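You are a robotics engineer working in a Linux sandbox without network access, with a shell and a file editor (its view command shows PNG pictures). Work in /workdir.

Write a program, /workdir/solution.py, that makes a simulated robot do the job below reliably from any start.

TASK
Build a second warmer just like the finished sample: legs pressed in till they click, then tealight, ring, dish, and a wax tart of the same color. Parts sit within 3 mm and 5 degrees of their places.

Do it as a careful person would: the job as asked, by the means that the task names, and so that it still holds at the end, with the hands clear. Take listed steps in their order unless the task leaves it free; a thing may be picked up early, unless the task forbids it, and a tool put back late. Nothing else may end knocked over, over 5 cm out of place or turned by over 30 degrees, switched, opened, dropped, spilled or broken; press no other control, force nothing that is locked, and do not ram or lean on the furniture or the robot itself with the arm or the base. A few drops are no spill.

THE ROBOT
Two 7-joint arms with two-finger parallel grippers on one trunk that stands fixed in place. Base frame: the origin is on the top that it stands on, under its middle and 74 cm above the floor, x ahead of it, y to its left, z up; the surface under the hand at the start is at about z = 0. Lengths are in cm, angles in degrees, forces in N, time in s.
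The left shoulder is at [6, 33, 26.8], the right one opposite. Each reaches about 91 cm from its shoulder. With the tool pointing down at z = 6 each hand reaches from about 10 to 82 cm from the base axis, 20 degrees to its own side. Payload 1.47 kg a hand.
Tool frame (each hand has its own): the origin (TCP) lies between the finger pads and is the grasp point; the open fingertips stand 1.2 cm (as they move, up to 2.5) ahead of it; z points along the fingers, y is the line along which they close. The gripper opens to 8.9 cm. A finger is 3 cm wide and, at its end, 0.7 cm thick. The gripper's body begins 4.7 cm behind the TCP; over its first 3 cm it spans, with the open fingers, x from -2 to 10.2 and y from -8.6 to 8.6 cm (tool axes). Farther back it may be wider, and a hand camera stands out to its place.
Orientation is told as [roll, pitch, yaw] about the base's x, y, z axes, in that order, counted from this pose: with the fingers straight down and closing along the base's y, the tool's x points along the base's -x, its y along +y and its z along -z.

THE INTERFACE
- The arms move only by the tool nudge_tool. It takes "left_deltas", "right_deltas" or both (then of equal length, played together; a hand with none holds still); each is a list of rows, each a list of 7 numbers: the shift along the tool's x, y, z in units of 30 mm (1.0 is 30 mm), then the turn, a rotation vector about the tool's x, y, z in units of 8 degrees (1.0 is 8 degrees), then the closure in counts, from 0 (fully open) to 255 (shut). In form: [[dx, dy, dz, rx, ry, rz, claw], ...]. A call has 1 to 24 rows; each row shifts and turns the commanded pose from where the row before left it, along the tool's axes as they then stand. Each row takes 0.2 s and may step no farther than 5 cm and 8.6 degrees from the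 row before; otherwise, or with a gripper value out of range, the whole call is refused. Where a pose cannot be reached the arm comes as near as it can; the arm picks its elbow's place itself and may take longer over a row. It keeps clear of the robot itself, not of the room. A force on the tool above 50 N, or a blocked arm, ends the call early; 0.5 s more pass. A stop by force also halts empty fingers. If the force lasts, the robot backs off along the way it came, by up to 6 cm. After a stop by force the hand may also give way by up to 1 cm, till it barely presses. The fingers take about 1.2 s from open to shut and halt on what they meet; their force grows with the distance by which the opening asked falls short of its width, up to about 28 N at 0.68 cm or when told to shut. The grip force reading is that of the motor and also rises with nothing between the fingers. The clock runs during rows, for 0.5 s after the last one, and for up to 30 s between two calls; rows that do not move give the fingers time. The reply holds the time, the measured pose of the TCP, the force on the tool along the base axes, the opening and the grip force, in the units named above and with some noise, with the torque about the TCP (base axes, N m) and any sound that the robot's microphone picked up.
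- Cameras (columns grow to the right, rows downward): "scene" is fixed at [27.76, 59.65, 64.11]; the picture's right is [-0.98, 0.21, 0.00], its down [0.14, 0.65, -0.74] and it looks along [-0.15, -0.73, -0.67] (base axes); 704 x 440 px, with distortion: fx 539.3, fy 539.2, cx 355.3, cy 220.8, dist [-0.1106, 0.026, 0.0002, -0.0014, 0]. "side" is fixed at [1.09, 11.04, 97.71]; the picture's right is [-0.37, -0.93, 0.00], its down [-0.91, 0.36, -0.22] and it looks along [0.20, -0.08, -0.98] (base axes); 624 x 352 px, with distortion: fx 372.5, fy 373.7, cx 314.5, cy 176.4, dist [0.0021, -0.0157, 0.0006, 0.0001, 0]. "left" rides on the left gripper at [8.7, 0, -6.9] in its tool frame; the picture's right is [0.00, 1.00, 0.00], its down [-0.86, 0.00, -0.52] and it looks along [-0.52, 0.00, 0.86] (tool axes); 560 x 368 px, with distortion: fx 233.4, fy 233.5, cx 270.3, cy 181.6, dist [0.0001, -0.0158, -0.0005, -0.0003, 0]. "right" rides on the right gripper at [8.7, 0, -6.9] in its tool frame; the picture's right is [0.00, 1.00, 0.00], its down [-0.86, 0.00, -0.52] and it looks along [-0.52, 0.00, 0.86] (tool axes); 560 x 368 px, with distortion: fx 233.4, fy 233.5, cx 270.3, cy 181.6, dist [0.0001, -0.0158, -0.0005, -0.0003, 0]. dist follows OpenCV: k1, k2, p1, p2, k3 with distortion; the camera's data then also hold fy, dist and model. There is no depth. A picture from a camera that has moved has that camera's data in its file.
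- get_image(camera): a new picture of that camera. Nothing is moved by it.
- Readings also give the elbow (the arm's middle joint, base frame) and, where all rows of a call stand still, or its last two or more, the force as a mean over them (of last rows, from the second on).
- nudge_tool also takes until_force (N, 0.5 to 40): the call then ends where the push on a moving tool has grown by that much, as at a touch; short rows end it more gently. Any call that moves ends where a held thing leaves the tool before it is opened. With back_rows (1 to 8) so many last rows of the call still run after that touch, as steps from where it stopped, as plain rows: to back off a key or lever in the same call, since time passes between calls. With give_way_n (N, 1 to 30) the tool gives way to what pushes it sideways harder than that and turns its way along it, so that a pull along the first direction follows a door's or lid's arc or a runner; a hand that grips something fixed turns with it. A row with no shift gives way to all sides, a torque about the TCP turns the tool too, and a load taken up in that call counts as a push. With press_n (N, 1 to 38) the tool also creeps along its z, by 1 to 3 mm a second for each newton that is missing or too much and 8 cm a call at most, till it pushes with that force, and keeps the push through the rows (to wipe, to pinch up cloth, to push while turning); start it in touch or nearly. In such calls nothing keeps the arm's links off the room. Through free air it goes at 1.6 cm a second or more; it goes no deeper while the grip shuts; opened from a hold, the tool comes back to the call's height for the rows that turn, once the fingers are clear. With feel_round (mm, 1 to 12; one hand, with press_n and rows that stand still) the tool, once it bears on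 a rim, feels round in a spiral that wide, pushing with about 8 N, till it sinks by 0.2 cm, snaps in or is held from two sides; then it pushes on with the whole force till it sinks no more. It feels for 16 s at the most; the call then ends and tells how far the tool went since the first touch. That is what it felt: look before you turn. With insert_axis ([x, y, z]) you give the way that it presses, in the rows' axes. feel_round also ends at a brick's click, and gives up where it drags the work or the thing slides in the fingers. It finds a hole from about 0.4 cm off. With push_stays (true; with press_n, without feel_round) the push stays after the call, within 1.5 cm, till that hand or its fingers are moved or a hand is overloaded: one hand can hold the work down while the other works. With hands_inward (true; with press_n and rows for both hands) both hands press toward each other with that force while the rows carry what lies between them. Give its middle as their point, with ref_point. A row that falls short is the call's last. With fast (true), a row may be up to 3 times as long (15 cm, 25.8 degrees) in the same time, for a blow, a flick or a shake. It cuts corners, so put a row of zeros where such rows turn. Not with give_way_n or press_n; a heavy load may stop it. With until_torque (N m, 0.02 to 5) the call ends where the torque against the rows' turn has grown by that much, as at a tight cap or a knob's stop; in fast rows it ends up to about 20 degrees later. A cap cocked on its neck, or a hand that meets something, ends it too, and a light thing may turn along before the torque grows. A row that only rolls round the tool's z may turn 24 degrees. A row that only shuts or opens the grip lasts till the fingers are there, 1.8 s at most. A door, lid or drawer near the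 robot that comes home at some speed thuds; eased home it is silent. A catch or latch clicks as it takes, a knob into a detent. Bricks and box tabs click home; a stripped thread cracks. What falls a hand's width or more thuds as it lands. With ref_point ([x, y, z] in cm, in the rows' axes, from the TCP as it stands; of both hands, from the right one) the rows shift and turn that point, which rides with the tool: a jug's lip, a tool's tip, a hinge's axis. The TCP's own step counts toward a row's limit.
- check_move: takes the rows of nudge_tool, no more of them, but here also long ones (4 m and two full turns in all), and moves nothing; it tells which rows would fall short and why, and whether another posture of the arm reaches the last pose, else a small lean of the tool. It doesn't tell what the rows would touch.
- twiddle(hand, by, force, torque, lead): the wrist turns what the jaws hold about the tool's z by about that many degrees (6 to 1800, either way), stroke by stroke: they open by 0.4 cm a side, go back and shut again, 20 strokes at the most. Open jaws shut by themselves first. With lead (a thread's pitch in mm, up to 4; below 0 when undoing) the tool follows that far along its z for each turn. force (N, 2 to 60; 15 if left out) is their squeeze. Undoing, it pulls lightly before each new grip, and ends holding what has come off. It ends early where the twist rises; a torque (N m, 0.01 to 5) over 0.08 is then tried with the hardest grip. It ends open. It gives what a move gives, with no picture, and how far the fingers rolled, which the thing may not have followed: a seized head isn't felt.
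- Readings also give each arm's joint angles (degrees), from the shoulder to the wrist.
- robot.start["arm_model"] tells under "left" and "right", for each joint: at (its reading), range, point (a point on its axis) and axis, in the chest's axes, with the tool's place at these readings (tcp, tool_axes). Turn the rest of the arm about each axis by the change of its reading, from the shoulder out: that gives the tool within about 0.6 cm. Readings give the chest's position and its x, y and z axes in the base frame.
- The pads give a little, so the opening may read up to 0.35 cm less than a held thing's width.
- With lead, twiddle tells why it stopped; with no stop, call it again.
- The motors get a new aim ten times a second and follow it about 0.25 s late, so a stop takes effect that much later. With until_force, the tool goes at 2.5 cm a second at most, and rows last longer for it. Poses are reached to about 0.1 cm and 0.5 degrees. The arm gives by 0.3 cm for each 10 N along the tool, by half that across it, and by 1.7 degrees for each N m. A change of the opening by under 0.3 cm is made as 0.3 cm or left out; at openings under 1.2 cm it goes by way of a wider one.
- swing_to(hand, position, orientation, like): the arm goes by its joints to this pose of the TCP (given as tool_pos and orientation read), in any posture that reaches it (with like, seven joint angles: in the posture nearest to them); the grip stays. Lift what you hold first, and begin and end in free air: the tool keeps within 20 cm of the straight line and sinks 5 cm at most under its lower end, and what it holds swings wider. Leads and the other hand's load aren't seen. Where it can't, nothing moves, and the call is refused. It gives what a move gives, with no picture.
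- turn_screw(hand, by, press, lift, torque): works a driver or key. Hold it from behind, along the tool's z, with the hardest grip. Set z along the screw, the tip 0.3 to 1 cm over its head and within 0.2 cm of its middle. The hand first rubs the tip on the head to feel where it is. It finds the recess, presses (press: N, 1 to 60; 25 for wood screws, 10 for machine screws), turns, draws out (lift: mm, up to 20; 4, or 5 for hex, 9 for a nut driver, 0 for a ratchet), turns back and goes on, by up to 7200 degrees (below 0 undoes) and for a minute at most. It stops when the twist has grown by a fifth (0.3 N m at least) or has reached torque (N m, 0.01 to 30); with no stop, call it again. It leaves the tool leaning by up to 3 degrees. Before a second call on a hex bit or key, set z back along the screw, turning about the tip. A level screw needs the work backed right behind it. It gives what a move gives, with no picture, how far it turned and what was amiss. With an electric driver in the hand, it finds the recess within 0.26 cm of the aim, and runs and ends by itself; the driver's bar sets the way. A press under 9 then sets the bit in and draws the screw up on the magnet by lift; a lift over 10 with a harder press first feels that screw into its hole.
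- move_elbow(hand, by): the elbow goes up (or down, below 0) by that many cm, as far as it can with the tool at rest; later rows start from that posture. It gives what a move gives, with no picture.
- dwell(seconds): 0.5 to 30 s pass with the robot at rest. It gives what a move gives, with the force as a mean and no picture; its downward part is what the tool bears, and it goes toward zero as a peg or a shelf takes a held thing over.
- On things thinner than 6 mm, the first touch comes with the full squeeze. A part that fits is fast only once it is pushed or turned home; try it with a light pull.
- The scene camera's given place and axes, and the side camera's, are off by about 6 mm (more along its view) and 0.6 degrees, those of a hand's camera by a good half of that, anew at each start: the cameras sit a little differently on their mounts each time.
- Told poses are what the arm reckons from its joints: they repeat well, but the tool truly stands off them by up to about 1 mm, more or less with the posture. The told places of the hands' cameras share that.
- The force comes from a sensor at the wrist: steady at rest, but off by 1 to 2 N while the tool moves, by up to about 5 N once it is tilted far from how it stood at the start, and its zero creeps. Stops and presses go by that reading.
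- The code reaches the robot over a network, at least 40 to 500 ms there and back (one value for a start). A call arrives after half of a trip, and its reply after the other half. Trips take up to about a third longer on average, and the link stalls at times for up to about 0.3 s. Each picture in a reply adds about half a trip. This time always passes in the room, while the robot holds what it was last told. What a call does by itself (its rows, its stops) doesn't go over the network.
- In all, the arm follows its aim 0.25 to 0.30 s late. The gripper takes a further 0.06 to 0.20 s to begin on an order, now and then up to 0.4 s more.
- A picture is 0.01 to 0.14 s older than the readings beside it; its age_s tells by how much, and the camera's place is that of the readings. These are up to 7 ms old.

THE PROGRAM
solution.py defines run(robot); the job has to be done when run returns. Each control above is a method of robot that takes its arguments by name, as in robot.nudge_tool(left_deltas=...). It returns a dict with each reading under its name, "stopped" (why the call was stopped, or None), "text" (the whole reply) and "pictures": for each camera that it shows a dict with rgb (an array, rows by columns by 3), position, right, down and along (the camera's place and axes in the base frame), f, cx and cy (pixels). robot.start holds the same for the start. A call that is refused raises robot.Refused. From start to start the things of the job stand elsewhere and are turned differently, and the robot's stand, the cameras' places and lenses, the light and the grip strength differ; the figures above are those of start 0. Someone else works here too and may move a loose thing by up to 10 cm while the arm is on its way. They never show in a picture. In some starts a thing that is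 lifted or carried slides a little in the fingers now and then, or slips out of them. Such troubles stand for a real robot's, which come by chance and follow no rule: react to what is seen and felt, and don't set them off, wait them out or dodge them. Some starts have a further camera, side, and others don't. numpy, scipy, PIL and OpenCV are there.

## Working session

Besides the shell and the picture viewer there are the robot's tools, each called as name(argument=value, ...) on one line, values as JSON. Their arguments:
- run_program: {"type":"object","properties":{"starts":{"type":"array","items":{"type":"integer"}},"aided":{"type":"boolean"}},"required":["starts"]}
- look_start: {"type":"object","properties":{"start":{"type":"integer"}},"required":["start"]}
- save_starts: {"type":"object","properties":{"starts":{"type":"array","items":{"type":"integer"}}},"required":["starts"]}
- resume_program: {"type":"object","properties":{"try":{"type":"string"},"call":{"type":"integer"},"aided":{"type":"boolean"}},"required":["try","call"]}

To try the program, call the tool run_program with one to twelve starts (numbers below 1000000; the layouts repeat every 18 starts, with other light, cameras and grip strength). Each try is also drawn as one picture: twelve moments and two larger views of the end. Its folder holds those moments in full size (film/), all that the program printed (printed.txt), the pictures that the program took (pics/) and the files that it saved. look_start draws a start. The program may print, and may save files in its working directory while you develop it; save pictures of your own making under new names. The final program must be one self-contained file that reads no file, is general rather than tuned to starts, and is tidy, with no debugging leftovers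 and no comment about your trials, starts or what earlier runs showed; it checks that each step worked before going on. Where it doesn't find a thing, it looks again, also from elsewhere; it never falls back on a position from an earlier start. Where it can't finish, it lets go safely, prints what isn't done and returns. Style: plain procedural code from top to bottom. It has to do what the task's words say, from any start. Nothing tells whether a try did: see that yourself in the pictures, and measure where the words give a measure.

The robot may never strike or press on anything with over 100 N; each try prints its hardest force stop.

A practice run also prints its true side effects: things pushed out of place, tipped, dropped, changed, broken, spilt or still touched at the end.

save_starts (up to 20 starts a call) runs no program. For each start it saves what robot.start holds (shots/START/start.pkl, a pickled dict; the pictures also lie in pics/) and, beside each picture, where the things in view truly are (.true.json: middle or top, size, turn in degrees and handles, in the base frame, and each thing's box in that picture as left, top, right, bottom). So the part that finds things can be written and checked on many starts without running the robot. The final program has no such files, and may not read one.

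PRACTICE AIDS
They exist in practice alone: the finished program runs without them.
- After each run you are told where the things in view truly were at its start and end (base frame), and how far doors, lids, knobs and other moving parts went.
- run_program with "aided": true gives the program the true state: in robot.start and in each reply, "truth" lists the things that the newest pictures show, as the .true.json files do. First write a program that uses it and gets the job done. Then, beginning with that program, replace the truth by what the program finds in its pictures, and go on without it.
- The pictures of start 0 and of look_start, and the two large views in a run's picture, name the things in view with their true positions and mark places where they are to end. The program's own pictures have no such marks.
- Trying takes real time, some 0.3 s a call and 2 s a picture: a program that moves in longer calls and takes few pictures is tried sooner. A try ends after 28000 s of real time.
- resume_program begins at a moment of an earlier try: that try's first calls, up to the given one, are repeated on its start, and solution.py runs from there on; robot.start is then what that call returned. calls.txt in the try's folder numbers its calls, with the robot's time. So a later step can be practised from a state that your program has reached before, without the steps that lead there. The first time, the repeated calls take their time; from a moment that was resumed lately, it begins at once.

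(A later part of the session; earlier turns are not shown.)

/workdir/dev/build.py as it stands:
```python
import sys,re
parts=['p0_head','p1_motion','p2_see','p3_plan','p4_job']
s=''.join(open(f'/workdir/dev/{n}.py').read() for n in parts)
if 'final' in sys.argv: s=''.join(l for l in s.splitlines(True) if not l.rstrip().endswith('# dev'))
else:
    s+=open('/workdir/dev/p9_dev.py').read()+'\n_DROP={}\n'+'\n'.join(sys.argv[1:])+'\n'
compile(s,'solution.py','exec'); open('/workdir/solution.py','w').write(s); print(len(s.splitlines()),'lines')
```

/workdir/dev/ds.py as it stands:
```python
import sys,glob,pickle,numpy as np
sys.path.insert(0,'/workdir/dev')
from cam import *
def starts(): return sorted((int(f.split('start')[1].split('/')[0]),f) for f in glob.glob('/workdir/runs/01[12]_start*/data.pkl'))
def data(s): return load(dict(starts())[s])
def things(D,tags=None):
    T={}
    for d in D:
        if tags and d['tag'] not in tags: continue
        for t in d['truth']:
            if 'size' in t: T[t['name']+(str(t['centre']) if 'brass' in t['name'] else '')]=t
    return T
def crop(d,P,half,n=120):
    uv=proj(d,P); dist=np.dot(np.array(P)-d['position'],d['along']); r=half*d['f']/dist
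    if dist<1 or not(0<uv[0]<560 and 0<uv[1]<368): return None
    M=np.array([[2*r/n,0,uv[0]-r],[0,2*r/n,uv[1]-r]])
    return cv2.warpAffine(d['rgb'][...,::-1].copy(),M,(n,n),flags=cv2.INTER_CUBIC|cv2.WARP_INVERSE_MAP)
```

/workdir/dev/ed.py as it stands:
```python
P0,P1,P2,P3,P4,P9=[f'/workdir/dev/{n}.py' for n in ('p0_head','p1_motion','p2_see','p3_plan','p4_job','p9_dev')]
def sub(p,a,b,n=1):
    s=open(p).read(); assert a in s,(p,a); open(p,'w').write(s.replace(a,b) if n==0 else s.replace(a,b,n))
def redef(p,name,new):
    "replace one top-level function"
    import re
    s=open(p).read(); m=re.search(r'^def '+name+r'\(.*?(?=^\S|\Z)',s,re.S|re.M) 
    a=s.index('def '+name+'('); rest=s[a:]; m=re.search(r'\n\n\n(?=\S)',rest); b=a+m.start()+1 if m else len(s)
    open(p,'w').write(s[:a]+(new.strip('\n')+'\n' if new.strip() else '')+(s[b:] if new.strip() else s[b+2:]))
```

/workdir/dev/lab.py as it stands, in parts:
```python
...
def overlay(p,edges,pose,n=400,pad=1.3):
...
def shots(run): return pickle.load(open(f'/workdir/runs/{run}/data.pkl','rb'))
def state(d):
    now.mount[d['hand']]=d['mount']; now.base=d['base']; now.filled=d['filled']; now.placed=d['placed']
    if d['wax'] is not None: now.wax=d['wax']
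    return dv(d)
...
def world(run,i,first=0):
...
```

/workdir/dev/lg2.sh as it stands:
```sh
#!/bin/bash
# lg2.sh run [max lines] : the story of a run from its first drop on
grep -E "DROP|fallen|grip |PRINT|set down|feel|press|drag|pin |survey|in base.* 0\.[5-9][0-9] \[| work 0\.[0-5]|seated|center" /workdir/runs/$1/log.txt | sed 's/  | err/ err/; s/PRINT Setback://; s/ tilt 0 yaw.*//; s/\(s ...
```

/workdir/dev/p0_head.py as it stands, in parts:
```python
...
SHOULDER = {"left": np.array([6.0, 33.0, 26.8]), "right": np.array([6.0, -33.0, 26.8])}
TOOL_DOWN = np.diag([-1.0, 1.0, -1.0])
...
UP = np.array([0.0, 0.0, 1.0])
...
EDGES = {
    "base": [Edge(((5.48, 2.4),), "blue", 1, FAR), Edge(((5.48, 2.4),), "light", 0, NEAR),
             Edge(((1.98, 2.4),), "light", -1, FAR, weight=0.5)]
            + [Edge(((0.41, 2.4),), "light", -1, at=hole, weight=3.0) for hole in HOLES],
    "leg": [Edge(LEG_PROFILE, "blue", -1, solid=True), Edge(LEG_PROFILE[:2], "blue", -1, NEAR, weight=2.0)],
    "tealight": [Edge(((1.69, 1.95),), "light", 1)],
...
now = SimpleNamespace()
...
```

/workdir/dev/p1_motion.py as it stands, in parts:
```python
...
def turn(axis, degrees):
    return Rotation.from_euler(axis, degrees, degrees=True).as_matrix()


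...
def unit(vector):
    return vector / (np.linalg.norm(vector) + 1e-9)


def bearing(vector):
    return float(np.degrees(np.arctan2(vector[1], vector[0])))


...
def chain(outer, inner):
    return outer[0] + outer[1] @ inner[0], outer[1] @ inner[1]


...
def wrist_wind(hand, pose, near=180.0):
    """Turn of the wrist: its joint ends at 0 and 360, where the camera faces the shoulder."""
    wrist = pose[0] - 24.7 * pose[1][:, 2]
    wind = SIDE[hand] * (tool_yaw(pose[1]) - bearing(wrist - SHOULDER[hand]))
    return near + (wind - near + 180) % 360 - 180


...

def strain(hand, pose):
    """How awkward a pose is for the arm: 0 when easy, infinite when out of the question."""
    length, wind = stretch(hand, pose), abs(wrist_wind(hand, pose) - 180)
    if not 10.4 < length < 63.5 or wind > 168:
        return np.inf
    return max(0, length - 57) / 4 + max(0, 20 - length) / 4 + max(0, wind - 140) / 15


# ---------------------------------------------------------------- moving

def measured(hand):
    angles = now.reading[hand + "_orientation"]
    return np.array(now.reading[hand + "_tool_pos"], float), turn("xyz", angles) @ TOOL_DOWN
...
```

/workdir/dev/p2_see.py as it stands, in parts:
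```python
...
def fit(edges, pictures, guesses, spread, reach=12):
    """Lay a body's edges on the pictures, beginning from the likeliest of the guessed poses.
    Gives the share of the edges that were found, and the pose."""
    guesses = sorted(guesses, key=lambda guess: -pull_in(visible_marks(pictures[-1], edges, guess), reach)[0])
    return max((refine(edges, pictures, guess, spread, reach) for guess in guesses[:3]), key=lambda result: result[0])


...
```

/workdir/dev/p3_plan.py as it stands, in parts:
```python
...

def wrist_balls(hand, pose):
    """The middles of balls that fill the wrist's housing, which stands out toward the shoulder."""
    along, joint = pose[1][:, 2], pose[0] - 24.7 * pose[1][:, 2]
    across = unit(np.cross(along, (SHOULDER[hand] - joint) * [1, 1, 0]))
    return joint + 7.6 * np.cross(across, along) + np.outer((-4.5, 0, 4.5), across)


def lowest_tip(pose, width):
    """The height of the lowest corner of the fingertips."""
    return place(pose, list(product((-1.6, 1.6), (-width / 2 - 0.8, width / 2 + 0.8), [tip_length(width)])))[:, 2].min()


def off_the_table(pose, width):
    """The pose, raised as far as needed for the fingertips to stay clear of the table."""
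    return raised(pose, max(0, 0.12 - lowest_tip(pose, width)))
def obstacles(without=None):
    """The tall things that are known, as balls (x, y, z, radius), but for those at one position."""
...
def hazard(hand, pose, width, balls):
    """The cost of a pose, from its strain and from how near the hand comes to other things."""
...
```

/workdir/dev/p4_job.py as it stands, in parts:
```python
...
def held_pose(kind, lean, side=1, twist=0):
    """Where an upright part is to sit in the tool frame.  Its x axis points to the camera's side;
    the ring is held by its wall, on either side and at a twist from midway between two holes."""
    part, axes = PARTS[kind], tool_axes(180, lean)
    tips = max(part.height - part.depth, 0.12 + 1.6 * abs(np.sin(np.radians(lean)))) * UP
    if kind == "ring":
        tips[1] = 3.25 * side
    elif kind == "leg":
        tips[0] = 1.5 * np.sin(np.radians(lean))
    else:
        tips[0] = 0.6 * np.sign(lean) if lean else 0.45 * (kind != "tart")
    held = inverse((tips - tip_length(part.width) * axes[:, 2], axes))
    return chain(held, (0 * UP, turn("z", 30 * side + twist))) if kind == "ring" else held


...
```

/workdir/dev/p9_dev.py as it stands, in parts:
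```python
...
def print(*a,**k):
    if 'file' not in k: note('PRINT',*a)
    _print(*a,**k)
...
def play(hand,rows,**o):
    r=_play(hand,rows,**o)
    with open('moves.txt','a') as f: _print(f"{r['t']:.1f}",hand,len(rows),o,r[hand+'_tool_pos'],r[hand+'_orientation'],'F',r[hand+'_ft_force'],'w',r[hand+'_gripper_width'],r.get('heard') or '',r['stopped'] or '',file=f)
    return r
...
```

run_program(starts=[18,19,22,24,25], aided=true)

```text
start 18: the program ran to its end; ended at 609 s after 522 calls; force stops 0; side effects: none; picture: runs/030_start18/film.png
truly, at the start (base frame, cm): warmer base middle [24.7, -0.1, 1.2], turned -92.0 degrees; tall tealight middle [10.3, 1.0, 1.1], turned -114.0 degrees; warmer ring middle [31.0, -15.9, 0.4], turned 140.0 degrees; warmer dish middle [19.8, -37.2, 1.3], turned -32.0 degrees; pink wax tart middle [18.0, 19.6, 0.9], turned -168.0 degrees; brass leg middle [42.2, 18.3, 5.9], turned -115.0 degrees; brass leg middle [40.2, 13.8, 5.9], turned -115.0 degrees; brass leg middle [38.1, 9.3, 5.9], turned -115.0 degrees; sample warmer middle [40.0, -2.0, 7.7], turned -90.0 degrees; leaflet middle [50.6, -40.0, 13.3], turned 90.0 degrees; leg block middle [40.2, 13.8, 1.0], turned -115.0 degrees; green wax tart middle [29.0, -27.0, 0.9], turned -90.0 degrees; carousel turntable middle [68.0, -12.0, 10.3], turned 90.0 degrees; ring rest middle [21.5, -17.0, 0.5], turned -90.0 degrees
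truly, at the end (base frame, cm): warmer base middle [24.7, -0.1, 1.2], turned -92.0 degrees; tall tealight middle [24.7, 0.0, 2.7], turned -28.0 degrees; warmer ring middle [24.8, -0.1, 10.0], turned 28.0 degrees; warmer dish middle [24.8, -0.1, 10.1], turned -107.0 degrees; pink wax tart middle [24.8, -0.1, 10.2], turned -137.0 degrees; brass leg middle [22.8, -3.1, 6.3], turned -138.0 degrees; brass leg middle [28.3, -0.2, 6.3], turned -18.0 degrees; brass leg middle [23.0, 3.1, 6.3], turned -137.0 degrees
Setback: the leg slipped out of the fingers.
Setback: the leg slipped out of the fingers.
Setback: the leg slipped out of the fingers.
Setback: the leg slipped out of the fingers.
The warmer is built.

start 19: the program ran to its end; ended at 718 s after 796 calls; force stops 0; side effects: none; picture: runs/030_start19/film.png
truly, at the start (base frame, cm): warmer base middle [18.3, 2.1, 1.2], turned -124.0 degrees; tall tealight middle [32.1, 29.4, 1.1], turned -25.0 degrees; warmer ring middle [18.7, -15.7, 1.4], turned 92.0 degrees; warmer dish middle [21.6, -31.1, 1.3], turned -26.0 degrees; pink wax tart middle [11.8, 22.4, 0.9], turned 76.0 degrees; brass leg middle [40.3, 18.3, 5.9], turned -115.0 degrees; brass leg middle [38.2, 13.8, 5.9], turned -115.0 degrees; brass leg middle [36.0, 9.3, 5.9], turned -115.0 degrees; sample warmer middle [45.0, -2.0, 7.7], turned -90.0 degrees; leg block middle [38.2, 13.8, 1.0], turned -115.0 degrees; carousel turntable middle [73.0, -12.0, 10.3], turned 90.0 degrees; green wax tart middle [34.0, -27.0, 0.9], turned -90.0 degrees; leaflet middle [55.6, -40.0, 13.3], turned 90.0 degrees; ring rest middle [21.3, -16.6, 0.5], turned -90.0 degrees
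truly, at the end (base frame, cm): warmer base middle [18.3, 2.0, 1.2], turned -121.0 degrees; tall tealight middle [18.3, 2.0, 2.7], turned -27.0 degrees; warmer ring middle [18.3, 2.0, 10.0], turned 119.0 degrees; warmer dish middle [18.3, 2.0, 10.1], turned -86.0 degrees; pink wax tart middle [18.3, 2.1, 10.2], turned 105.0 degrees; brass leg middle [15.2, 0.2, 6.3], turned -101.0 degrees; brass leg middle [21.4, 0.1, 6.3], turned -176.0 degrees; brass leg middle [18.4, 5.6, 6.3], turned 69.0 degrees
Setback: the leg slipped out of the fingers.
Setback: the leg slipped out of the fingers.
Setback: the leg is no longer where it was.
Setback: the leg slipped out of the fingers.
Setback: something lies where the leg was to be set down.
The warmer is built.

start 22: the program ran to its end; ended at 599 s after 423 calls; force stops 0; side effects: none; picture: runs/030_start22/film.png
truly, at the start (base frame, cm): warmer base middle [45.2, -37.7, 1.2], turned -5.0 degrees; tall tealight middle [22.0, -43.9, 1.1], turned -139.0 degrees; warmer ring middle [41.5, -55.6, 0.4], turned 140.0 degrees; warmer dish middle [53.6, -70.4, 1.3], turned 140.0 degrees; pink wax tart middle [39.1, -6.9, 0.9], turned 101.0 degrees; brass leg middle [24.3, -20.1, 5.9], turned -41.0 degrees; brass leg middle [28.1, -23.3, 5.9], turned -41.0 degrees; brass leg middle [31.9, -26.6, 5.9], turned -41.0 degrees; sample warmer middle [58.0, -22.6, 7.7], turned -45.0 degrees; teal party t-shirt middle [55.4, 24.3, 0.2], its own corners (two of the hem, then the upper outer ends) [[60.0, 52.5, 0.2], [83.6, 28.9, 0.2], [65.1, -1.7, 0.3], [29.5, 34.0, 0.3]], the middle of its top edge [41.1, 10.0, 0.2], 100% lying open; leg block middle [28.1, -23.3, 1.0], turned -41.0 degrees
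truly, at the end (base frame, cm): warmer base middle [45.2, -37.7, 1.2], turned -5.0 degrees; tall tealight middle [45.1, -37.7, 2.7], turned -143.0 degrees; warmer ring middle [45.2, -37.7, 10.0], turned 115.0 degrees; warmer dish middle [45.2, -37.7, 10.1], turned 130.0 degrees; pink wax tart middle [45.2, -37.7, 10.2], turned 80.0 degrees; brass leg middle [48.2, -39.7, 6.3], turned -47.0 degrees; brass leg middle [42.0, -39.2, 6.3], turned -30.0 degrees; brass leg middle [45.5, -34.1, 6.3], turned -45.0 degrees
Setback: the leg slipped out of the fingers.
Setback: the leg slipped out of the fingers.
Setback: the leg slipped out of the fingers.
The warmer is built.

start 24: the program ran to its end; ended at 587 s after 387 calls; force stops 0; side effects: none; picture: runs/030_start24/film.png
truly, at the start (base frame, cm): warmer base middle [16.9, -6.2, 1.2], turned 153.0 degrees; tall tealight middle [12.7, 17.7, 1.1], turned 4.0 degrees; warmer ring middle [27.9, -23.1, 1.4], turned 174.0 degrees; warmer dish middle [31.5, -46.9, 1.3], turned 176.0 degrees; pink wax tart middle [19.8, 20.6, 0.9], turned 132.0 degrees; brass leg middle [31.5, 14.1, 5.9], turned -59.0 degrees; brass leg middle [34.0, 9.8, 5.9], turned -59.0 degrees; brass leg middle [36.6, 5.5, 5.9], turned -59.0 degrees; leg block middle [34.0, 9.8, 1.0], turned -59.0 degrees; sample warmer middle [45.0, -7.0, 7.7], turned -90.0 degrees; ring rest middle [23.3, -24.2, 0.5], turned -86.0 degrees; green wax tart middle [34.0, -32.0, 0.9], turned -90.0 degrees
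truly, at the end (base frame, cm): warmer base middle [16.9, -6.3, 1.2], turned 154.0 degrees; tall tealight middle [17.0, -6.2, 2.7], turned 97.0 degrees; warmer ring middle [17.0, -6.2, 10.0], turned -86.0 degrees; warmer dish middle [17.0, -6.3, 10.1], turned -11.0 degrees; pink wax tart middle [17.0, -6.3, 10.2], turned 120.0 degrees; brass leg middle [15.3, -9.5, 6.3], turned -49.0 degrees; brass leg middle [20.5, -6.0, 6.3], turned -107.0 degrees; brass leg middle [14.9, -3.3, 6.3], turned 19.0 degrees
Setback: the leg slipped out of the fingers.
Setback: the leg slipped out of the fingers.
Setback: the leg slipped out of the fingers.
The warmer is built.

start 25: the program ran to its end; ended at 724 s after 537 calls; force stops 0; side effects: none; picture: runs/030_start25/film.png
truly, at the start (base frame, cm): warmer base middle [30.2, -13.8, 1.2], turned -88.0 degrees; tall tealight middle [9.3, 9.0, 1.1], turned -33.0 degrees; warmer ring middle [35.5, -32.8, 1.4], turned 84.0 degrees; warmer dish middle [25.9, -47.6, 1.3], turned -96.0 degrees; pink wax tart middle [41.3, -6.2, 0.9], turned -91.0 degrees; brass leg middle [31.1, 10.6, 5.9], turned -94.0 degrees; brass leg middle [30.8, 5.6, 5.9], turned -94.0 degrees; brass leg middle [30.4, 0.6, 5.9], turned -94.0 degrees; leg block middle [30.8, 5.6, 1.0], turned -94.0 degrees; green wax tart middle [34.0, -42.0, 0.9], turned -90.0 degrees; sample warmer middle [45.0, -17.0, 7.7], turned -90.0 degrees; leaflet middle [55.6, -55.0, 13.3], turned 90.0 degrees; ring rest middle [31.6, -31.0, 0.5], turned -106.0 degrees; carousel turntable middle [73.0, -27.0, 10.3], turned 90.0 degrees
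truly, at the end (base frame, cm): warmer base middle [30.2, -13.7, 1.2], turned -88.0 degrees; tall tealight middle [30.2, -13.7, 2.7], turned -47.0 degrees; warmer ring middle [30.1, -13.7, 10.0], turned -88.0 degrees; warmer dish middle [30.2, -13.8, 10.1], turned 50.0 degrees; pink wax tart middle [30.2, -13.7, 10.2], turned -79.0 degrees; brass leg middle [28.3, -10.7, 6.3], turned -115.0 degrees; brass leg middle [28.5, -16.9, 6.3], turned -92.0 degrees; brass leg middle [33.8, -13.6, 6.3], turned 3.0 degrees
Setback: the leg slipped out of the fingers.
Setback: the leg slipped out of the fingers.
Setback: the leg slipped out of the fingers.
Setback: the tealight did not go into its seat.
Setback: the ring slipped out of the fingers.
Setback: the ring did not go into its seat.
Setback: the fingers did not close on the tart.
The warmer is built.
```

```bash
cd /workdir && grep -l blocked runs/0{17,18,19,2,3}*/moves.txt | tr '\n' ' '; echo; dev/lg2.sh 030_start19 30; echo; dev/lg2.sh 030_start25 32 "grip tealight"
```

```text
runs/028_start21/moves.txt 
140 #18 FORCED DROP leg [27.23 7.48 20.33] 
140 #18 DROP ended brass  [10.5  0.2  0.7] tilt 92; 
140 #18  the leg slipped out of the fingers. 
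148 #19 leg in base 1 .53 [.08 -.31 .11] 
157 #21 fallen .47 .77 .47 .77 .77 .47 [.62 -.79 -.03] [28.84 2.28 .75] err [.04 -.02 .05] tilt 92 yaw 69
163 #21 grip leg right cost 7.52 yaw -51.79 lean 1.58 crowd .04 at [1.97 .00 5.20] True 
183 #23 set down leg left .29 [22.00 28.60 .68] 
208 #26 fallen .45 .71 .49 .72 .69 .46 [-.01 -1.00 -.03] [22.63 24.06 .69] err [.03 -.04 -.01] tilt 92 yaw 35
217 #26 grip leg right cost .77 yaw -90.50 lean 56.61 crowd .09 at [2.20 .00 7.41] True 
233 #27 FORCED DROP leg [20.66 13.28 12.99] 
233 #27 DROP ended brass  [2.3 6.2 2.4] tilt 64; 
233 #27  the leg slipped out of the fingers. 
244 #28 leg in base 0 .67 [-.33 .02 .08] 
248 #28 grip leg right cost .08 yaw -123.32 lean .00 crowd .00 at [.00 .00 7.73] True 
250 #29  the leg is no longer where it was. 
266 #32 fallen .36 .36 .35 .34 .83 .49 [.01 -.90 .44] [20.64 8.23 2.45] err [.04 -.07 .05] tilt 64 yaw 75
271 #32 grip leg right cost .71 yaw -89.50 lean 28.86 crowd .00 at [2.20 .00 8.41] True 
291 #34 FORCED DROP leg [21.92 2.25 13.67] 
291 #34 DROP ended 
291 #34  the leg slipped out of the fingers. 
300 #35 leg in base 0 .87 [-.00 -.08 .02] 
304 #35 grip leg right cost .19 yaw -78.37 lean .00 crowd .00 at [.00 .00 7.73] True 
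322 #37 feel leg 0 0 left .50 True
329 #37 feel leg .13 0 left -.11 True
333 #37 press 5 [.09 .06 -.13] F [1.50 1.10 14.30] True 
354 #38 grip leg right cost 2.47 yaw -120.00 lean 15.00 crowd .00 at [-.27 .00 7.64] True 
377 #40 feel leg 0 0 left .20 True
381 #40 press 5 [-.05 -.01 -.14] F [-.50 -1.70 17.60] True 
397 #41 grip leg right cost .50 yaw -150.00 lean .00 crowd .00 at [.00 .00 7.73] True 
414 #43 set down leg left 3.86 [38.11 13.81 1.30] 

370 #35 grip tealight left cost 5.38 yaw -210.00 lean .00 crowd .11 at [.45 -.00 3.42] True 
394 #37 feel tealight 0 0 left .95 True
399 #37 feel tealight .13 0 left .72 True
403 #37 feel tealight .13 180 left 1.17 True
407 #37 feel tealight .13 90 left 1.04 True
412 #37 feel tealight .13 270 left .79 True
417 #37 feel tealight .26 0 left .44 True
421 #37 feel tealight .26 180 left 1.14 True
425 #37 feel tealight .26 90 left 1.00 True
430 #37 feel tealight .26 270 left 1.10 True
433 #37  the tealight did not go into its seat. 
447 #38 set down tealight left .20 [22.00 .00 .00] 
468 #39 grip tealight right cost 3.03 yaw -105.00 lean .00 crowd .02 at [.45 -.00 3.42] True 
493 #41 feel tealight 0 0 left -.02 True
502 #42 seated tealight .85 [.06 .05 -.00] 1.90 [30.15 -13.76 1.69] err [-.05 -.06 .04]
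509 #43 grip ring right cost .41 yaw -155.40 lean .44 crowd .00 at [1.62 2.81 2.65] True 
521 #44  the ring slipped out of the fingers. 
531 #45 grip ring right cost 4.45 yaw -233.62 lean 7.44 crowd 3.58 at [1.62 -2.81 2.65] True 
553 #47 feel ring 0 0 left 1.20 True
556 #47 feel ring .13 0 left 1.35 True
561 #47 feel ring .13 180 left 1.06 True
564 #47 feel ring .13 90 left 1.36 True
569 #47 feel ring .13 270 left 1.13 True
573 #47 feel ring .26 0 left 1.39 True
577 #47 feel ring .26 180 left 1.36 True
581 #47 feel ring .26 90 left 1.38 True
585 #47 feel ring .26 270 left 1.35 True
588 #47  the ring did not go into its seat. 
602 #48 feel ring 0 0 left -.02 True
612 #49 seated ring .89 [-.03 .02 .03] .25 [30.05 -13.75 9.60] err [-.05 -.05 -.00]
620 #50 grip dish right cost 1.14 yaw -210.00 lean .00 crowd .04 at [.45 -.00 3.77] True 
645 #52 feel dish 0 0 left .02 True
```

```bash
cd /workdir && grep -E "^(37[0-9]|38[0-9]|5[23][0-9]|54[0-9]|59[0-9]) " runs/030_start25/log.txt | grep -E "load|work|pregrasp|recog" | cut -c1-190; awk '$1>396 && $1<440' runs/030_start19/moves.txt | cut -c1-220 | awk '!s[substr($0,1,22)]++' | head -24; grep -E "^4[0-9][0-9] " runs/030_start19/log.txt | cut -c1-150 | head
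```

```text
371 #36 pregrasp tealight 0.83 [9.32 8.86 0.00]  | err [0.02 -0.14 -0.05] tilt 0 yaw 57
385 #37 load tealight 0.91 [0.01 0.03 0.07] in tool [-0.53 -0.09 3.43] [30.02 -13.88 13.21]  | err [0.02 -0.08 0.06] tilt 0 yaw 89
385 #37 work 0.97 [30.17 -13.90 0.01] 1.42  | err [-0.03 -0.10 0.01] tilt 0 yaw 1
526 #45 recognize ring 0.86 [35.58 -27.27 0.68]  | err [-0.12 -0.07 0.08] tilt 8 yaw 36
532 #46 pregrasp ring 0.71 [35.56 -27.24 0.67]  | err [-0.14 -0.04 0.07] tilt 8 yaw 36
546 #47 load ring 0.90 [-0.06 0.09 -0.05] in tool [-0.12 -3.32 2.80] [29.98 -13.73 19.09]  | err [-0.12 -0.03 -0.01] tilt 1 yaw 1
546 #47 work 0.92 [30.11 -13.83 -0.01] 2.03  | err [-0.09 -0.03 -0.01] tilt 0 yaw 2
594 #48 load ring 0.80 [-0.05 0.00 -0.06] in tool [-0.08 -3.34 2.86] [30.09 -13.81 19.00]  | err [-0.01 -0.11 -0.00] tilt 0 yaw 119
594 #48 work 0.92 [30.15 -13.75 -0.01] 2.00  | err [-0.05 0.05 -0.01] tilt 0 yaw 2
396.7 right 1 {} [38.05, 13.74, 16.71] [-0.1, 2.4, -150.0] F [-0.2, 0.2, 0.2] w 3.28  
397.6 right 1 {} [38.05, 13.74, 16.71] [-0.1, 2.4, -150.0] F [-0.1, 0.1, 0.3] w 3.28  
400.1 right 2 {'until_force': 6} [38.0, 13.68, 13.59] [0.1, 0.4, -149.9] F [-0.3, 0.3, -0.2] w 3.28  
402.5 right 7 {'until_force': 5} [38.14, 13.85, 9.68] [0.2, -0.1, -149.9] F [0.0, 0.2, -0.5] w 3.28  
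404.6 right 7 {'until_force': 4} [38.11, 13.89, 9.01] [0.2, -0.1, -149.9] F [-0.1, -0.3, 0.0] w 3.28  
406.2 right 1 {} [38.13, 13.88, 9.0] [0.2, -0.1, -149.9] F [0.0, -0.5, 0.0] w 1.2  
407.6 right 3 {} [38.0, 13.77, 12.07] [0.1, 0.0, -149.9] F [0.1, 0.5, -1.3] w 1.2  
407.6 check right route [21.2  0.1 12.9] -33.4 [13, 21, 21, 13] right hand would fall short: row 1, 3, 4, 5 (row 1: joint 6 at its end (1 is at the shoulder); short by 0.7 cm and 0.0 degrees; another posture of the arm r
407.6 check right detour [21.2  0.1 12.9] -33.4 [25, 25, 30, 30, 30, 25, 21, 13] right hand would fall short: row 1, 2, 5, 6, 7, 8, 9 (row 1: joint 6 at its end (1 is at the shoulder); short by 13.2 cm and 0.0 degrees; a
413.0 right 1 {} [38.25, 13.85, 12.74] [-0.4, 0.5, -149.9] F [0.3, 0.8, -1.1] w 1.2  
414.0 right 4 {'until_force': 4} [38.24, 13.85, 12.71] [-0.4, 0.5, -149.9] F [0.2, 0.6, -0.8] w 1.2  
415.1 right 4 {} [38.16, 13.82, 14.1] [-0.5, 1.1, -149.9] F [0.0, 0.2, -1.0] w 1.2  
415.1 check right route [21.2  0.1 13. ] -33.4 [14, 21, 21, 13] right hand would fall short: row 3, 4, 5 (row 3: joint 6, 7 at its end (1 is at the shoulder); short by 6.6 cm and 36.0 degrees; another posture of the arm 
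415.1 check right detour [21.2  0.1 13. ] -33.4 [25, 25, 30, 30, 30, 25, 21, 13] right hand would fall short: row 1, 5, 6, 7, 8, 9 (row 1: joint 6 at its end (1 is at the shoulder); short by 9.9 cm and 0.0 degrees; anoth
418.4 right 9 {} [21.25, 0.1, 20.7] [0.5, 0.5, 146.3] F [0.3, 0.4, -1.1] w 1.2  
419.4 right 2 {} [21.25, 0.15, 12.96] [0.1, 0.2, 146.4] F [0.2, 0.3, -1.1] w 1.2  
421.4 right 1 {} [21.3, 0.28, 13.08] [0.9, 0.6, 147.1] F [0.1, 0.1, -0.9] w 1.2  
422.8 right 4 {'until_force': 4} [21.35, 0.29, 11.2] [0.9, 0.6, 147.1] F [-0.2, 0.3, -0.8] w 1.2  
426.4 right 22 {'until_force': 3} [21.35, 0.23, 9.89] [0.9, 0.7, 147.1] F [-0.1, 0.4, -0.9] w 1.2  stopped in row 15 (right hand): the force on the tool changed by as much as was asked; the commanded pose now lies on the
427.3 right 1 {} [21.33, 0.25, 9.76] [0.9, 0.6, 147.1] F [0.0, 0.4, -1.1] w 1.2  
428.2 right 1 {} [21.35, 0.21, 9.65] [1.0, 0.7, 147.1] F [-0.3, 0.7, -0.7] w 1.2  
429.1 right 1 {} [21.35, 0.24, 9.53] [1.2, 0.8, 147.1] F [-1.9, 0.4, 1.1] w 1.2  
429.9 right 1 {} [21.34, 0.26, 9.52] [1.2, 0.9, 147.1] F [-1.6, -0.4, 5.1] w 1.2  
430.8 right 1 {} [21.34, 0.21, 9.51] [0.7, 0.7, 147.1] F [-2.2, -1.9, 9.9] w 1.2  
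413 #43 load leg 0.87 [-0.04 0.02 -0.05] in tool [-0.06 -0.02 7.75] [38.22 13.92 4.99]  | err [-0.08 0.02 -0.01] tilt 1 yaw 94
414 #43 set down leg left 3.86 [38.11 13.81 1.30] 
414 #43 PRINT Setback: something lies where the leg was to be set down. 
419 #44 load leg 0.78 [-0.07 -0.03 -0.13] in tool [-0.10 0.04 7.88] [21.16 0.15 5.08]  | err [-0.14 0.05 -0.12] tilt 0 yaw 31
419 #44 work 0.95 [18.19 2.08 0.02] 86.84  | err [-0.01 -0.02 0.02] tilt 0 yaw 87
426 #44 feel leg 0 0 left 0.29 True off [0.04 -0.02] 
433 #44 press 8 [-0.05 -0.07 -0.53] F [-3.20 -5.50 21.20] True 
448 #45 recognize tealight 0.88 [32.08 29.33 0.00]  | err [-0.02 -0.07 -0.05] tilt 0 yaw 65
456 #45 grip tealight right cost 8.97 yaw -90.00 lean 30.00 crowd 0.00 at [-0.64 0.00 3.09] True 
457 #46 pregrasp tealight 0.92 [32.05 29.32 0.00]  | err [-0.05 -0.08 -0.05] tilt 0 yaw 65
```

```bash
cd /workdir && for f in runs/0{17,18,19,2,3}*/log.txt; do l=$(grep -E "feel tealight|load tealight" $f | sed 's/.*load tealight.*in tool \[\([^ ]*\) [^ ]* \([^]]*\)\].*/(\1,\2)/; s/.*feel tealight \([^ ]*\) \([^ ]*\) left \([^ ]*\).*/\3/' | tr '\n' ' '); [ -n "$l" ] && echo "$(echo $f | cut -d/ -f2) $l"; done | cut -c1-150; awk '$2>406 && $2<409' runs/030_start19/calls.txt | head -3
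```

```text
017_start0 (-0.53,3.42) 
017_start2 (-0.50,3.43) 
018_start0 (-0.50,3.37) 
018_start3 (-0.50,3.44) 
018_start4 (0.84,3.25) (-0.50,3.48) (-0.50,3.57) 
018_start5 (-0.47,3.34) 
018_start6 (0.83,3.19) (-0.44,3.34) (-0.46,3.61) 
018_start7 (-0.44,4.04) 
019_start10 (-0.49,3.55) (-0.51,3.48) (-0.46,3.58) (-0.47,3.56) 0.28 
019_start11 (-0.45,3.43) 0.17 
019_start12 (-0.44,3.39) -0.01 
021_start13 (-0.41,3.50) -0.08 
022_start12 (-0.44,3.39) -0.06 
022_start14 (-0.45,3.52) 0.02 
022_start15 (-0.49,3.38) 0.07 
022_start16 (-0.45,3.44) 0.08 
023_start17 (-0.52,3.65) 0.55 0.25 
023_start3 (-0.51,3.31) 
023_start8 (-0.44,3.36) 0.26 
023_start9 (-0.49,3.39) 
027_start20 (1.01,3.04) (-0.50,3.43) 0.95 0.40 
027_start21 (-0.38,3.42) 0.28 
027_start26 (-0.45,3.33) 0.02 
027_start29 (-0.45,3.44) 0.13 
028_start21 (-0.48,3.43) -0.14 
028_start23 (-0.42,3.38) -0.01 
028_start38 (1.03,3.02) (-0.46,3.55) 0.05 
028_start44 (-0.45,3.45) 0.12 
030_start18 (-0.48,3.43) -0.09 
030_start19 (-1.18,3.08) (-0.45,3.51) 0.40 
030_start22 (-0.52,3.47) 0.86 -0.08 
030_start24 (-0.46,3.36) 0.01 
030_start25 (-0.53,3.43) 0.95 0.72 1.17 1.04 0.79 0.44 1.14 1.00 1.10 (-0.56,3.47) (-0.46,3.39) -0.02 
424 406.2 s nudge_tool
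425 407.6 s nudge_tool
426 407.7 s check_move
```

```bash
cd /workdir && sed -i 's/else 0.45 \* (kind != "tart")/else 0.4 * (kind != "tart")/' dev/p4_job.py && awk '$1>544 && $1<558' runs/030_start25/moves.txt | cut -c1-150;  awk '$1>590 && $1<603' runs/030_start25/moves.txt | cut -c1-150; cd dev; python3 -c "
from lab import *
D=shots('030_start25'); ims=[]
for i in (47,48):
    p=state(D[i]); ex=chain(p.tool,D[i]['load'][1])
    q,pose=fit(EDGES['ring'],[p],[ex],(0.3,0.3,0.3,3,3,4),4)
    print(q,pose[0],Rotation.from_matrix(pose[1]).as_euler('xyz',degrees=True),[ (t['name'],t['centre'],t['yaw'],t['tilt']) for t in D[i]['truth'] if t['name'] in('warmer ring','warmer base')], bearing(now.base[1][:,0]))
    ims.append(overlay(p,EDGES['ring'],pose,500))
cv2.imwrite('v.png',np.hstack(ims))"
```

```text
545.5 right 16 {} [31.78, -16.47, 21.87] [-0.2, 0.3, -147.9] F [0.2, 0.0, -1.0] w 2.45  
546.4 right 1 {} [31.87, -16.48, 21.87] [-0.3, -0.2, -147.9] F [0.4, 0.2, -1.1] w 2.45  
547.7 right 1 {} [31.96, -16.51, 21.98] [0.6, 0.9, -147.2] F [0.3, 0.1, -0.8] w 2.45  
549.2 right 4 {} [31.95, -16.57, 15.86] [0.3, 1.3, -147.2] F [0.4, 0.1, -0.9] w 2.45  
550.7 right 4 {'until_force': 4} [31.84, -16.56, 13.99] [0.3, 1.3, -147.2] F [0.4, 0.0, -1.1] w 2.45  
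552.7 right 22 {'until_force': 3} [31.93, -16.51, 13.61] [0.3, 1.3, -147.2] F [0.2, 0.3, -0.5] w 2.45  stopped in row 7 (right hand): the force on the
553.9 right 3 {} [31.96, -16.54, 14.46] [0.3, 1.3, -147.2] F [0.2, -0.2, -1.0] w 2.45  
554.8 right 1 {'until_force': 4} [31.81, -16.7, 13.96] [0.3, 1.0, -146.9] F [0.5, -0.1, -0.9] w 2.45  
556.4 right 22 {'until_force': 3} [31.93, -16.63, 13.76] [0.2, 1.0, -146.9] F [-0.1, -0.2, 0.7] w 2.45  stopped in row 5 (right hand): the force on th
557.6 right 3 {} [31.85, -16.68, 14.57] [0.3, 1.0, -146.9] F [0.5, 0.1, -1.0] w 2.45  
592.6 right 17 {} [31.58, -10.84, 21.82] [0.6, 1.0, -26.9] F [0.4, -0.1, -1.0] w 2.45  
593.5 right 1 {} [31.57, -10.85, 21.89] [0.6, 1.0, -27.0] F [0.3, -0.1, -0.9] w 2.45  
594.8 right 1 {} [31.51, -10.72, 21.98] [0.9, 1.5, -24.3] F [0.2, -0.1, -1.0] w 2.45  
596.1 right 3 {} [31.46, -10.75, 16.01] [0.9, 1.5, -24.4] F [0.2, 0.0, -1.0] w 2.45  
597.5 right 4 {'until_force': 4} [31.44, -10.77, 14.07] [0.8, 1.5, -24.4] F [0.6, -0.1, -0.8] w 2.45  
601.9 right 22 {'until_force': 3} [31.49, -10.75, 12.49] [0.8, 1.4, -24.4] F [1.2, -1.0, 0.5] w 2.45  stopped in row 18 (right hand): the force on the
602.8 right 1 {} [31.48, -10.77, 12.53] [0.9, 1.5, -24.4] F [0.7, -0.4, -0.9] w 2.45  
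0.8931027836672707 [ 29.99 -13.73  19.09] [-0.13  1.46  1.25] [('warmer base', [30.2, -13.8, 1.2], -88.0, 0), ('warmer ring', [30.1, -13.7, 19.5], 151.0, 1)] 1.942552546170655
0.7950742308177875 [ 30.09 -13.81  19.  ] [  0.04   0.52 119.22] [('warmer base', [30.2, -13.8, 1.2], -88.0, 0), ('warmer ring', [30.1, -13.7, 19.4], -91.0, 0)] 2.0275104264459687
```

View /workdir/dev/v.png

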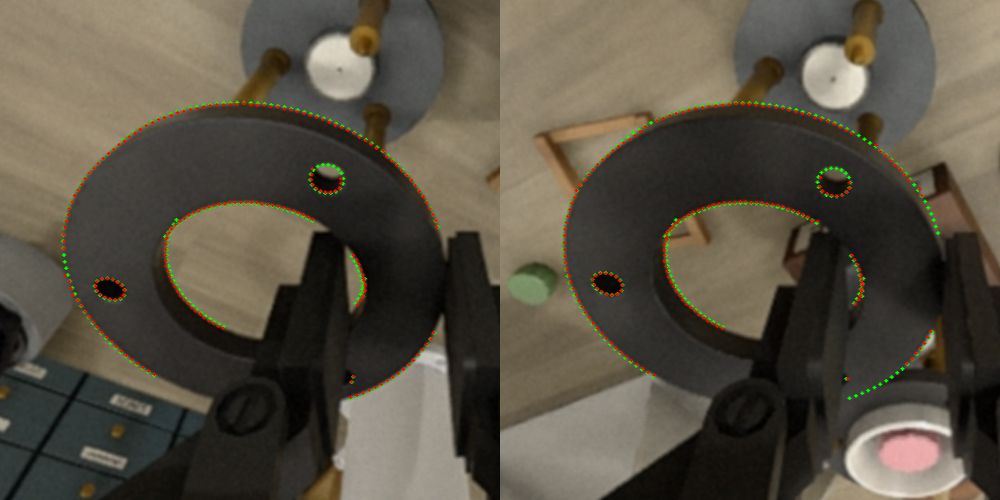

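```bash
cd /workdir && cat > solution.py <<'EOF'
import numpy as np
def run(robot):
    r=robot.start
    show=lambda r:print(r['t'],r['right_joint angles'],r['right_elbow'],r['right_tool_pos'],r['right_gripper_width'],r['stopped'])
    show(r)
    rows=[[0,0,-4,0,0,0,255]]
    print(robot.check_move(right_deltas=rows)['text'][:300])
    r=robot.move_elbow(hand='right',by=20); show(r); print(r['text'][:200])
    print(robot.check_move(right_deltas=rows)['text'][:300])
    r=robot.move_elbow(hand='right',by=20); show(r); print(r['text'][:200])
EOF
```

```text
(no output)
```

resume_program(try="030_start19", call=425)

```text
start 19: the program ran to its end; ended at 410 s after 4 calls; force stops 0; side effects: wm leg2 is still touched; picture: runs/031_start19/film.png
truly, at the start (base frame, cm): warmer base middle [18.3, 2.1, 1.2], turned -124.0 degrees; tall tealight middle [32.1, 29.4, 1.1], turned -25.0 degrees; warmer ring middle [18.7, -15.7, 1.4], turned 92.0 degrees; warmer dish middle [21.6, -31.1, 1.3], turned -26.0 degrees; pink wax tart middle [11.8, 22.4, 0.9], turned 76.0 degrees; brass leg middle [40.3, 18.3, 5.9], turned -115.0 degrees; brass leg middle [38.2, 13.8, 5.9], turned -115.0 degrees; brass leg middle [36.0, 9.3, 5.9], turned -115.0 degrees; sample warmer middle [45.0, -2.0, 7.7], turned -90.0 degrees; leg block middle [38.2, 13.8, 1.0], turned -115.0 degrees; carousel turntable middle [73.0, -12.0, 10.3], turned 90.0 degrees; green wax tart middle [34.0, -27.0, 0.9], turned -90.0 degrees; leaflet middle [55.6, -40.0, 13.3], turned 90.0 degrees; ring rest middle [21.3, -16.6, 0.5], turned -90.0 degrees
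truly, at the end (base frame, cm): warmer base middle [18.2, 2.1, 1.2], turned -123.0 degrees; tall tealight middle [32.1, 29.4, 1.1], turned -25.0 degrees; warmer ring middle [18.7, -15.7, 1.4], turned 92.0 degrees; warmer dish middle [21.6, -31.1, 1.3], turned -26.0 degrees; pink wax tart middle [11.8, 22.4, 0.9], turned 76.0 degrees; brass leg middle [15.0, 0.5, 6.3], turned -103.0 degrees; brass leg middle [38.1, 13.8, 8.9], turned -116.0 degrees; brass leg middle [18.5, 5.7, 6.3], turned 67.0 degrees; leg block middle [38.2, 13.9, 1.0], turned -116.0 degrees; sample warmer middle [45.0, -2.0, 7.7], turned -90.0 degrees; ring rest middle [21.3, -16.6, 0.5], turned -90.0 degrees; green wax tart middle [34.0, -27.0, 0.9], turned -90.0 degrees; carousel turntable middle [73.0, -12.0, 10.3], turned 90.0 degrees
407.6 [44.9, 76.9, 72.1, 28.1, 111.7, -93.4, -138.5] [22.9, -9.0, 31.91] [38.09, 13.73, 12.06] 1.2 None
right hand would fall short: row 1 (row 1: joint 6 at its end (1 is at the shoulder); short by 12.0 cm and 0.0 degrees; another posture of the arm reaches the last pose)
408.6 [44.9, 76.9, 72.1, 28.2, 111.7, -93.4, -138.5] [22.9, -9.0, 31.91] [38.08, 13.73, 12.04] 1.2 None
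t: 408.6
left_tool_pos: [12.04, 79.96, 32.92]
left_orientation: [-0.2, 0.0, -105.1]
left_ft_force: [0.3, -0.7, -0.1]
left_wrist_torque: [0.09, 0.04, 0.0]
left_gripper_width: 8.89
left_grasp_force: 0.0
right hand would fall short: row 1 (row 1: joint 6 at its end (1 is at the shoulder); short by 12.0 cm and 0.0 degrees; another posture of the arm reaches the last pose)
409.7 [44.9, 76.9, 72.1, 28.2, 111.7, -93.4, -138.5] [22.9, -9.0, 31.91] [38.09, 13.73, 12.04] 1.2 None
t: 409.7
left_tool_pos: [12.04, 79.96, 32.92]
left_orientation: [-0.2, 0.0, -105.1]
left_ft_force: [0.1, -0.6, -0.2]
left_wrist_torque: [0.07, 0.02, 0.01]
left_gripper_width: 8.89
left_grasp_force: 0.
```

```bash
cd /workdir && python3 - <<'EOF'
import sys; sys.path.insert(0,'/workdir/dev')
from ed import *
redef(P3,'wrist_balls','')
redef(P1,'stretch','''
def wrist_balls(hand, pose):
    """Points along the wrist's pitch axis, whose housing stands out toward the shoulder."""
    along, joint = pose[1][:, 2], pose[0] - 24.7 * pose[1][:, 2]
    across = unit(np.cross(along, (SHOULDER[hand] - joint) * [1, 1, 0]))
    return joint + 7.6 * np.cross(across, along) + np.outer((0, -4.5, 4.5), across)


def wrist_fold(reach, along):
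    """How well the hand is folded back from the line of the forearm; near 0 the wrist may flip over."""
    length, outward = np.linalg.norm(reach), unit(reach * [1, 1, 0])
    slope = np.arcsin(reach[2] / length) - np.arccos(np.clip((344 + length ** 2) / (70.2 * length), -1, 1)) - 0.22
    return along @ (np.sin(slope) * outward - np.cos(slope) * UP) + 0.5 * abs(along @ np.cross(UP, outward))
''')
redef(P1,'strain','''
def strain(hand, pose):
    """How awkward a pose is for the arm: 0 when easy, infinite when out of the question."""
    reach, wind = wrist_balls(hand, pose)[0] - SHOULDER[hand], abs(wrist_wind(hand, pose) - 180)
    length = np.linalg.norm(reach)
    if not 10.4 < length < 63.5 or wind > 168:
        return np.inf
    fold = wrist_fold(reach, pose[1][:, 2])
    if fold < 0.1:
        return np.inf
    return max(0, length - 57) / 4 + max(0, 20 - length) / 4 + max(0, wind - 140) / 15 + 5 * max(0, 0.3 - fold)
''')
sub(P9,"'w',r[hand+'_gripper_width'],","'w',r[hand+'_gripper_width'],'q56',*[round(v) for v in r[hand+'_joint angles'][4:6]],'el',round(r[hand+'_elbow'][2]),")
EOF
grep -n "stretch" dev/p*.py; cd dev; python3 -c "
from lab import *
import time
for pos,o in (([25.94,12.4,4.08],[-0.2,46.7,-88.7]),([54.3,-32.04,24.8],[0,0,0]),([38.31,-8.34,33.23],[0,0,0]),([30,-20,4],[0,0,0]),([22,-25,4],[0,0,0]),([60,-25,4],[0,0,0])):
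    pose=np.array(pos),turn('xyz',o)@TOOL_DOWN
    reach=wrist_balls('right',pose)[0]-SHOULDER['right']; print(np.degrees(np.arcsin(min(1,wrist_fold(reach,pose[1][:,2])))),strain('right',pose))
world('030_start19',20); b=obstacles(); t=time.time()
for k in range(1000): hazard('right',pose,3,b)
print(time.time()-t)
"; grep -h cpu ../runs/030*/log.txt
```

```text
dev/p3_plan.py:154:    """Follow a route; its last stretch begins from where the hand truly is."""
-20.342967652875846 inf
66.81268688617739 inf
79.68001814740822 0.1765331265666949
24.878135246063472 0.8239401879866469
35.98479858455776 3.2800355344952865
40.43491529341286 inf
0.05213618278503418
609 #56 cpu 26.75 
718 #67 cpu 47.71 
599 #52 cpu 18.39 
586 #51 cpu 20.33 
724 #60 cpu 24.85 
```

```bash
cd /workdir && cat > dev/flags.sh <<'EOF'
#!/bin/bash
# flags.sh RUNPREFIX : oddities per run
for d in /workdir/runs/$1*; do
python3 - $d <<'PY'
import sys,re
d=sys.argv[1]; q6=[];el=[];q5=[]; bl=0; sh=0
for l in open(d+'/moves.txt'):
    m=re.search(r'q56 (\S+) (\S+) el (\S+)',l)
    if m: q5.append(abs(int(m[1]))); q6.append(int(m[2])); el.append(int(m[3]))
    bl+='blocked' in l or 'above 50' in l
    sh+='fall short' in l
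L=open(d+'/log.txt').read()
feel=len(re.findall(r'feel \w+ 0\.\d',L)); F=[float(x) for x in re.findall(r'press \d+ .*? F \[\S+ \S+ (\S+)\]',L)]
print(d.split('/')[-1],'q6min',min(q6),'q5max',max(q5),'elmin',min(el),'blocked',bl,'short',sh,'extra feels',feel,'surveys',L.count(' survey '),'setdowns',L.count('set down'),'press',F,'center',re.findall(r'center.* (\S+) $',L,re.M))
PY
done
EOF
chmod +x dev/flags.sh; python3 dev/build.py "_DROP={'leg':(0.8,3,3,30)}"
```

```text
1697 lines
```

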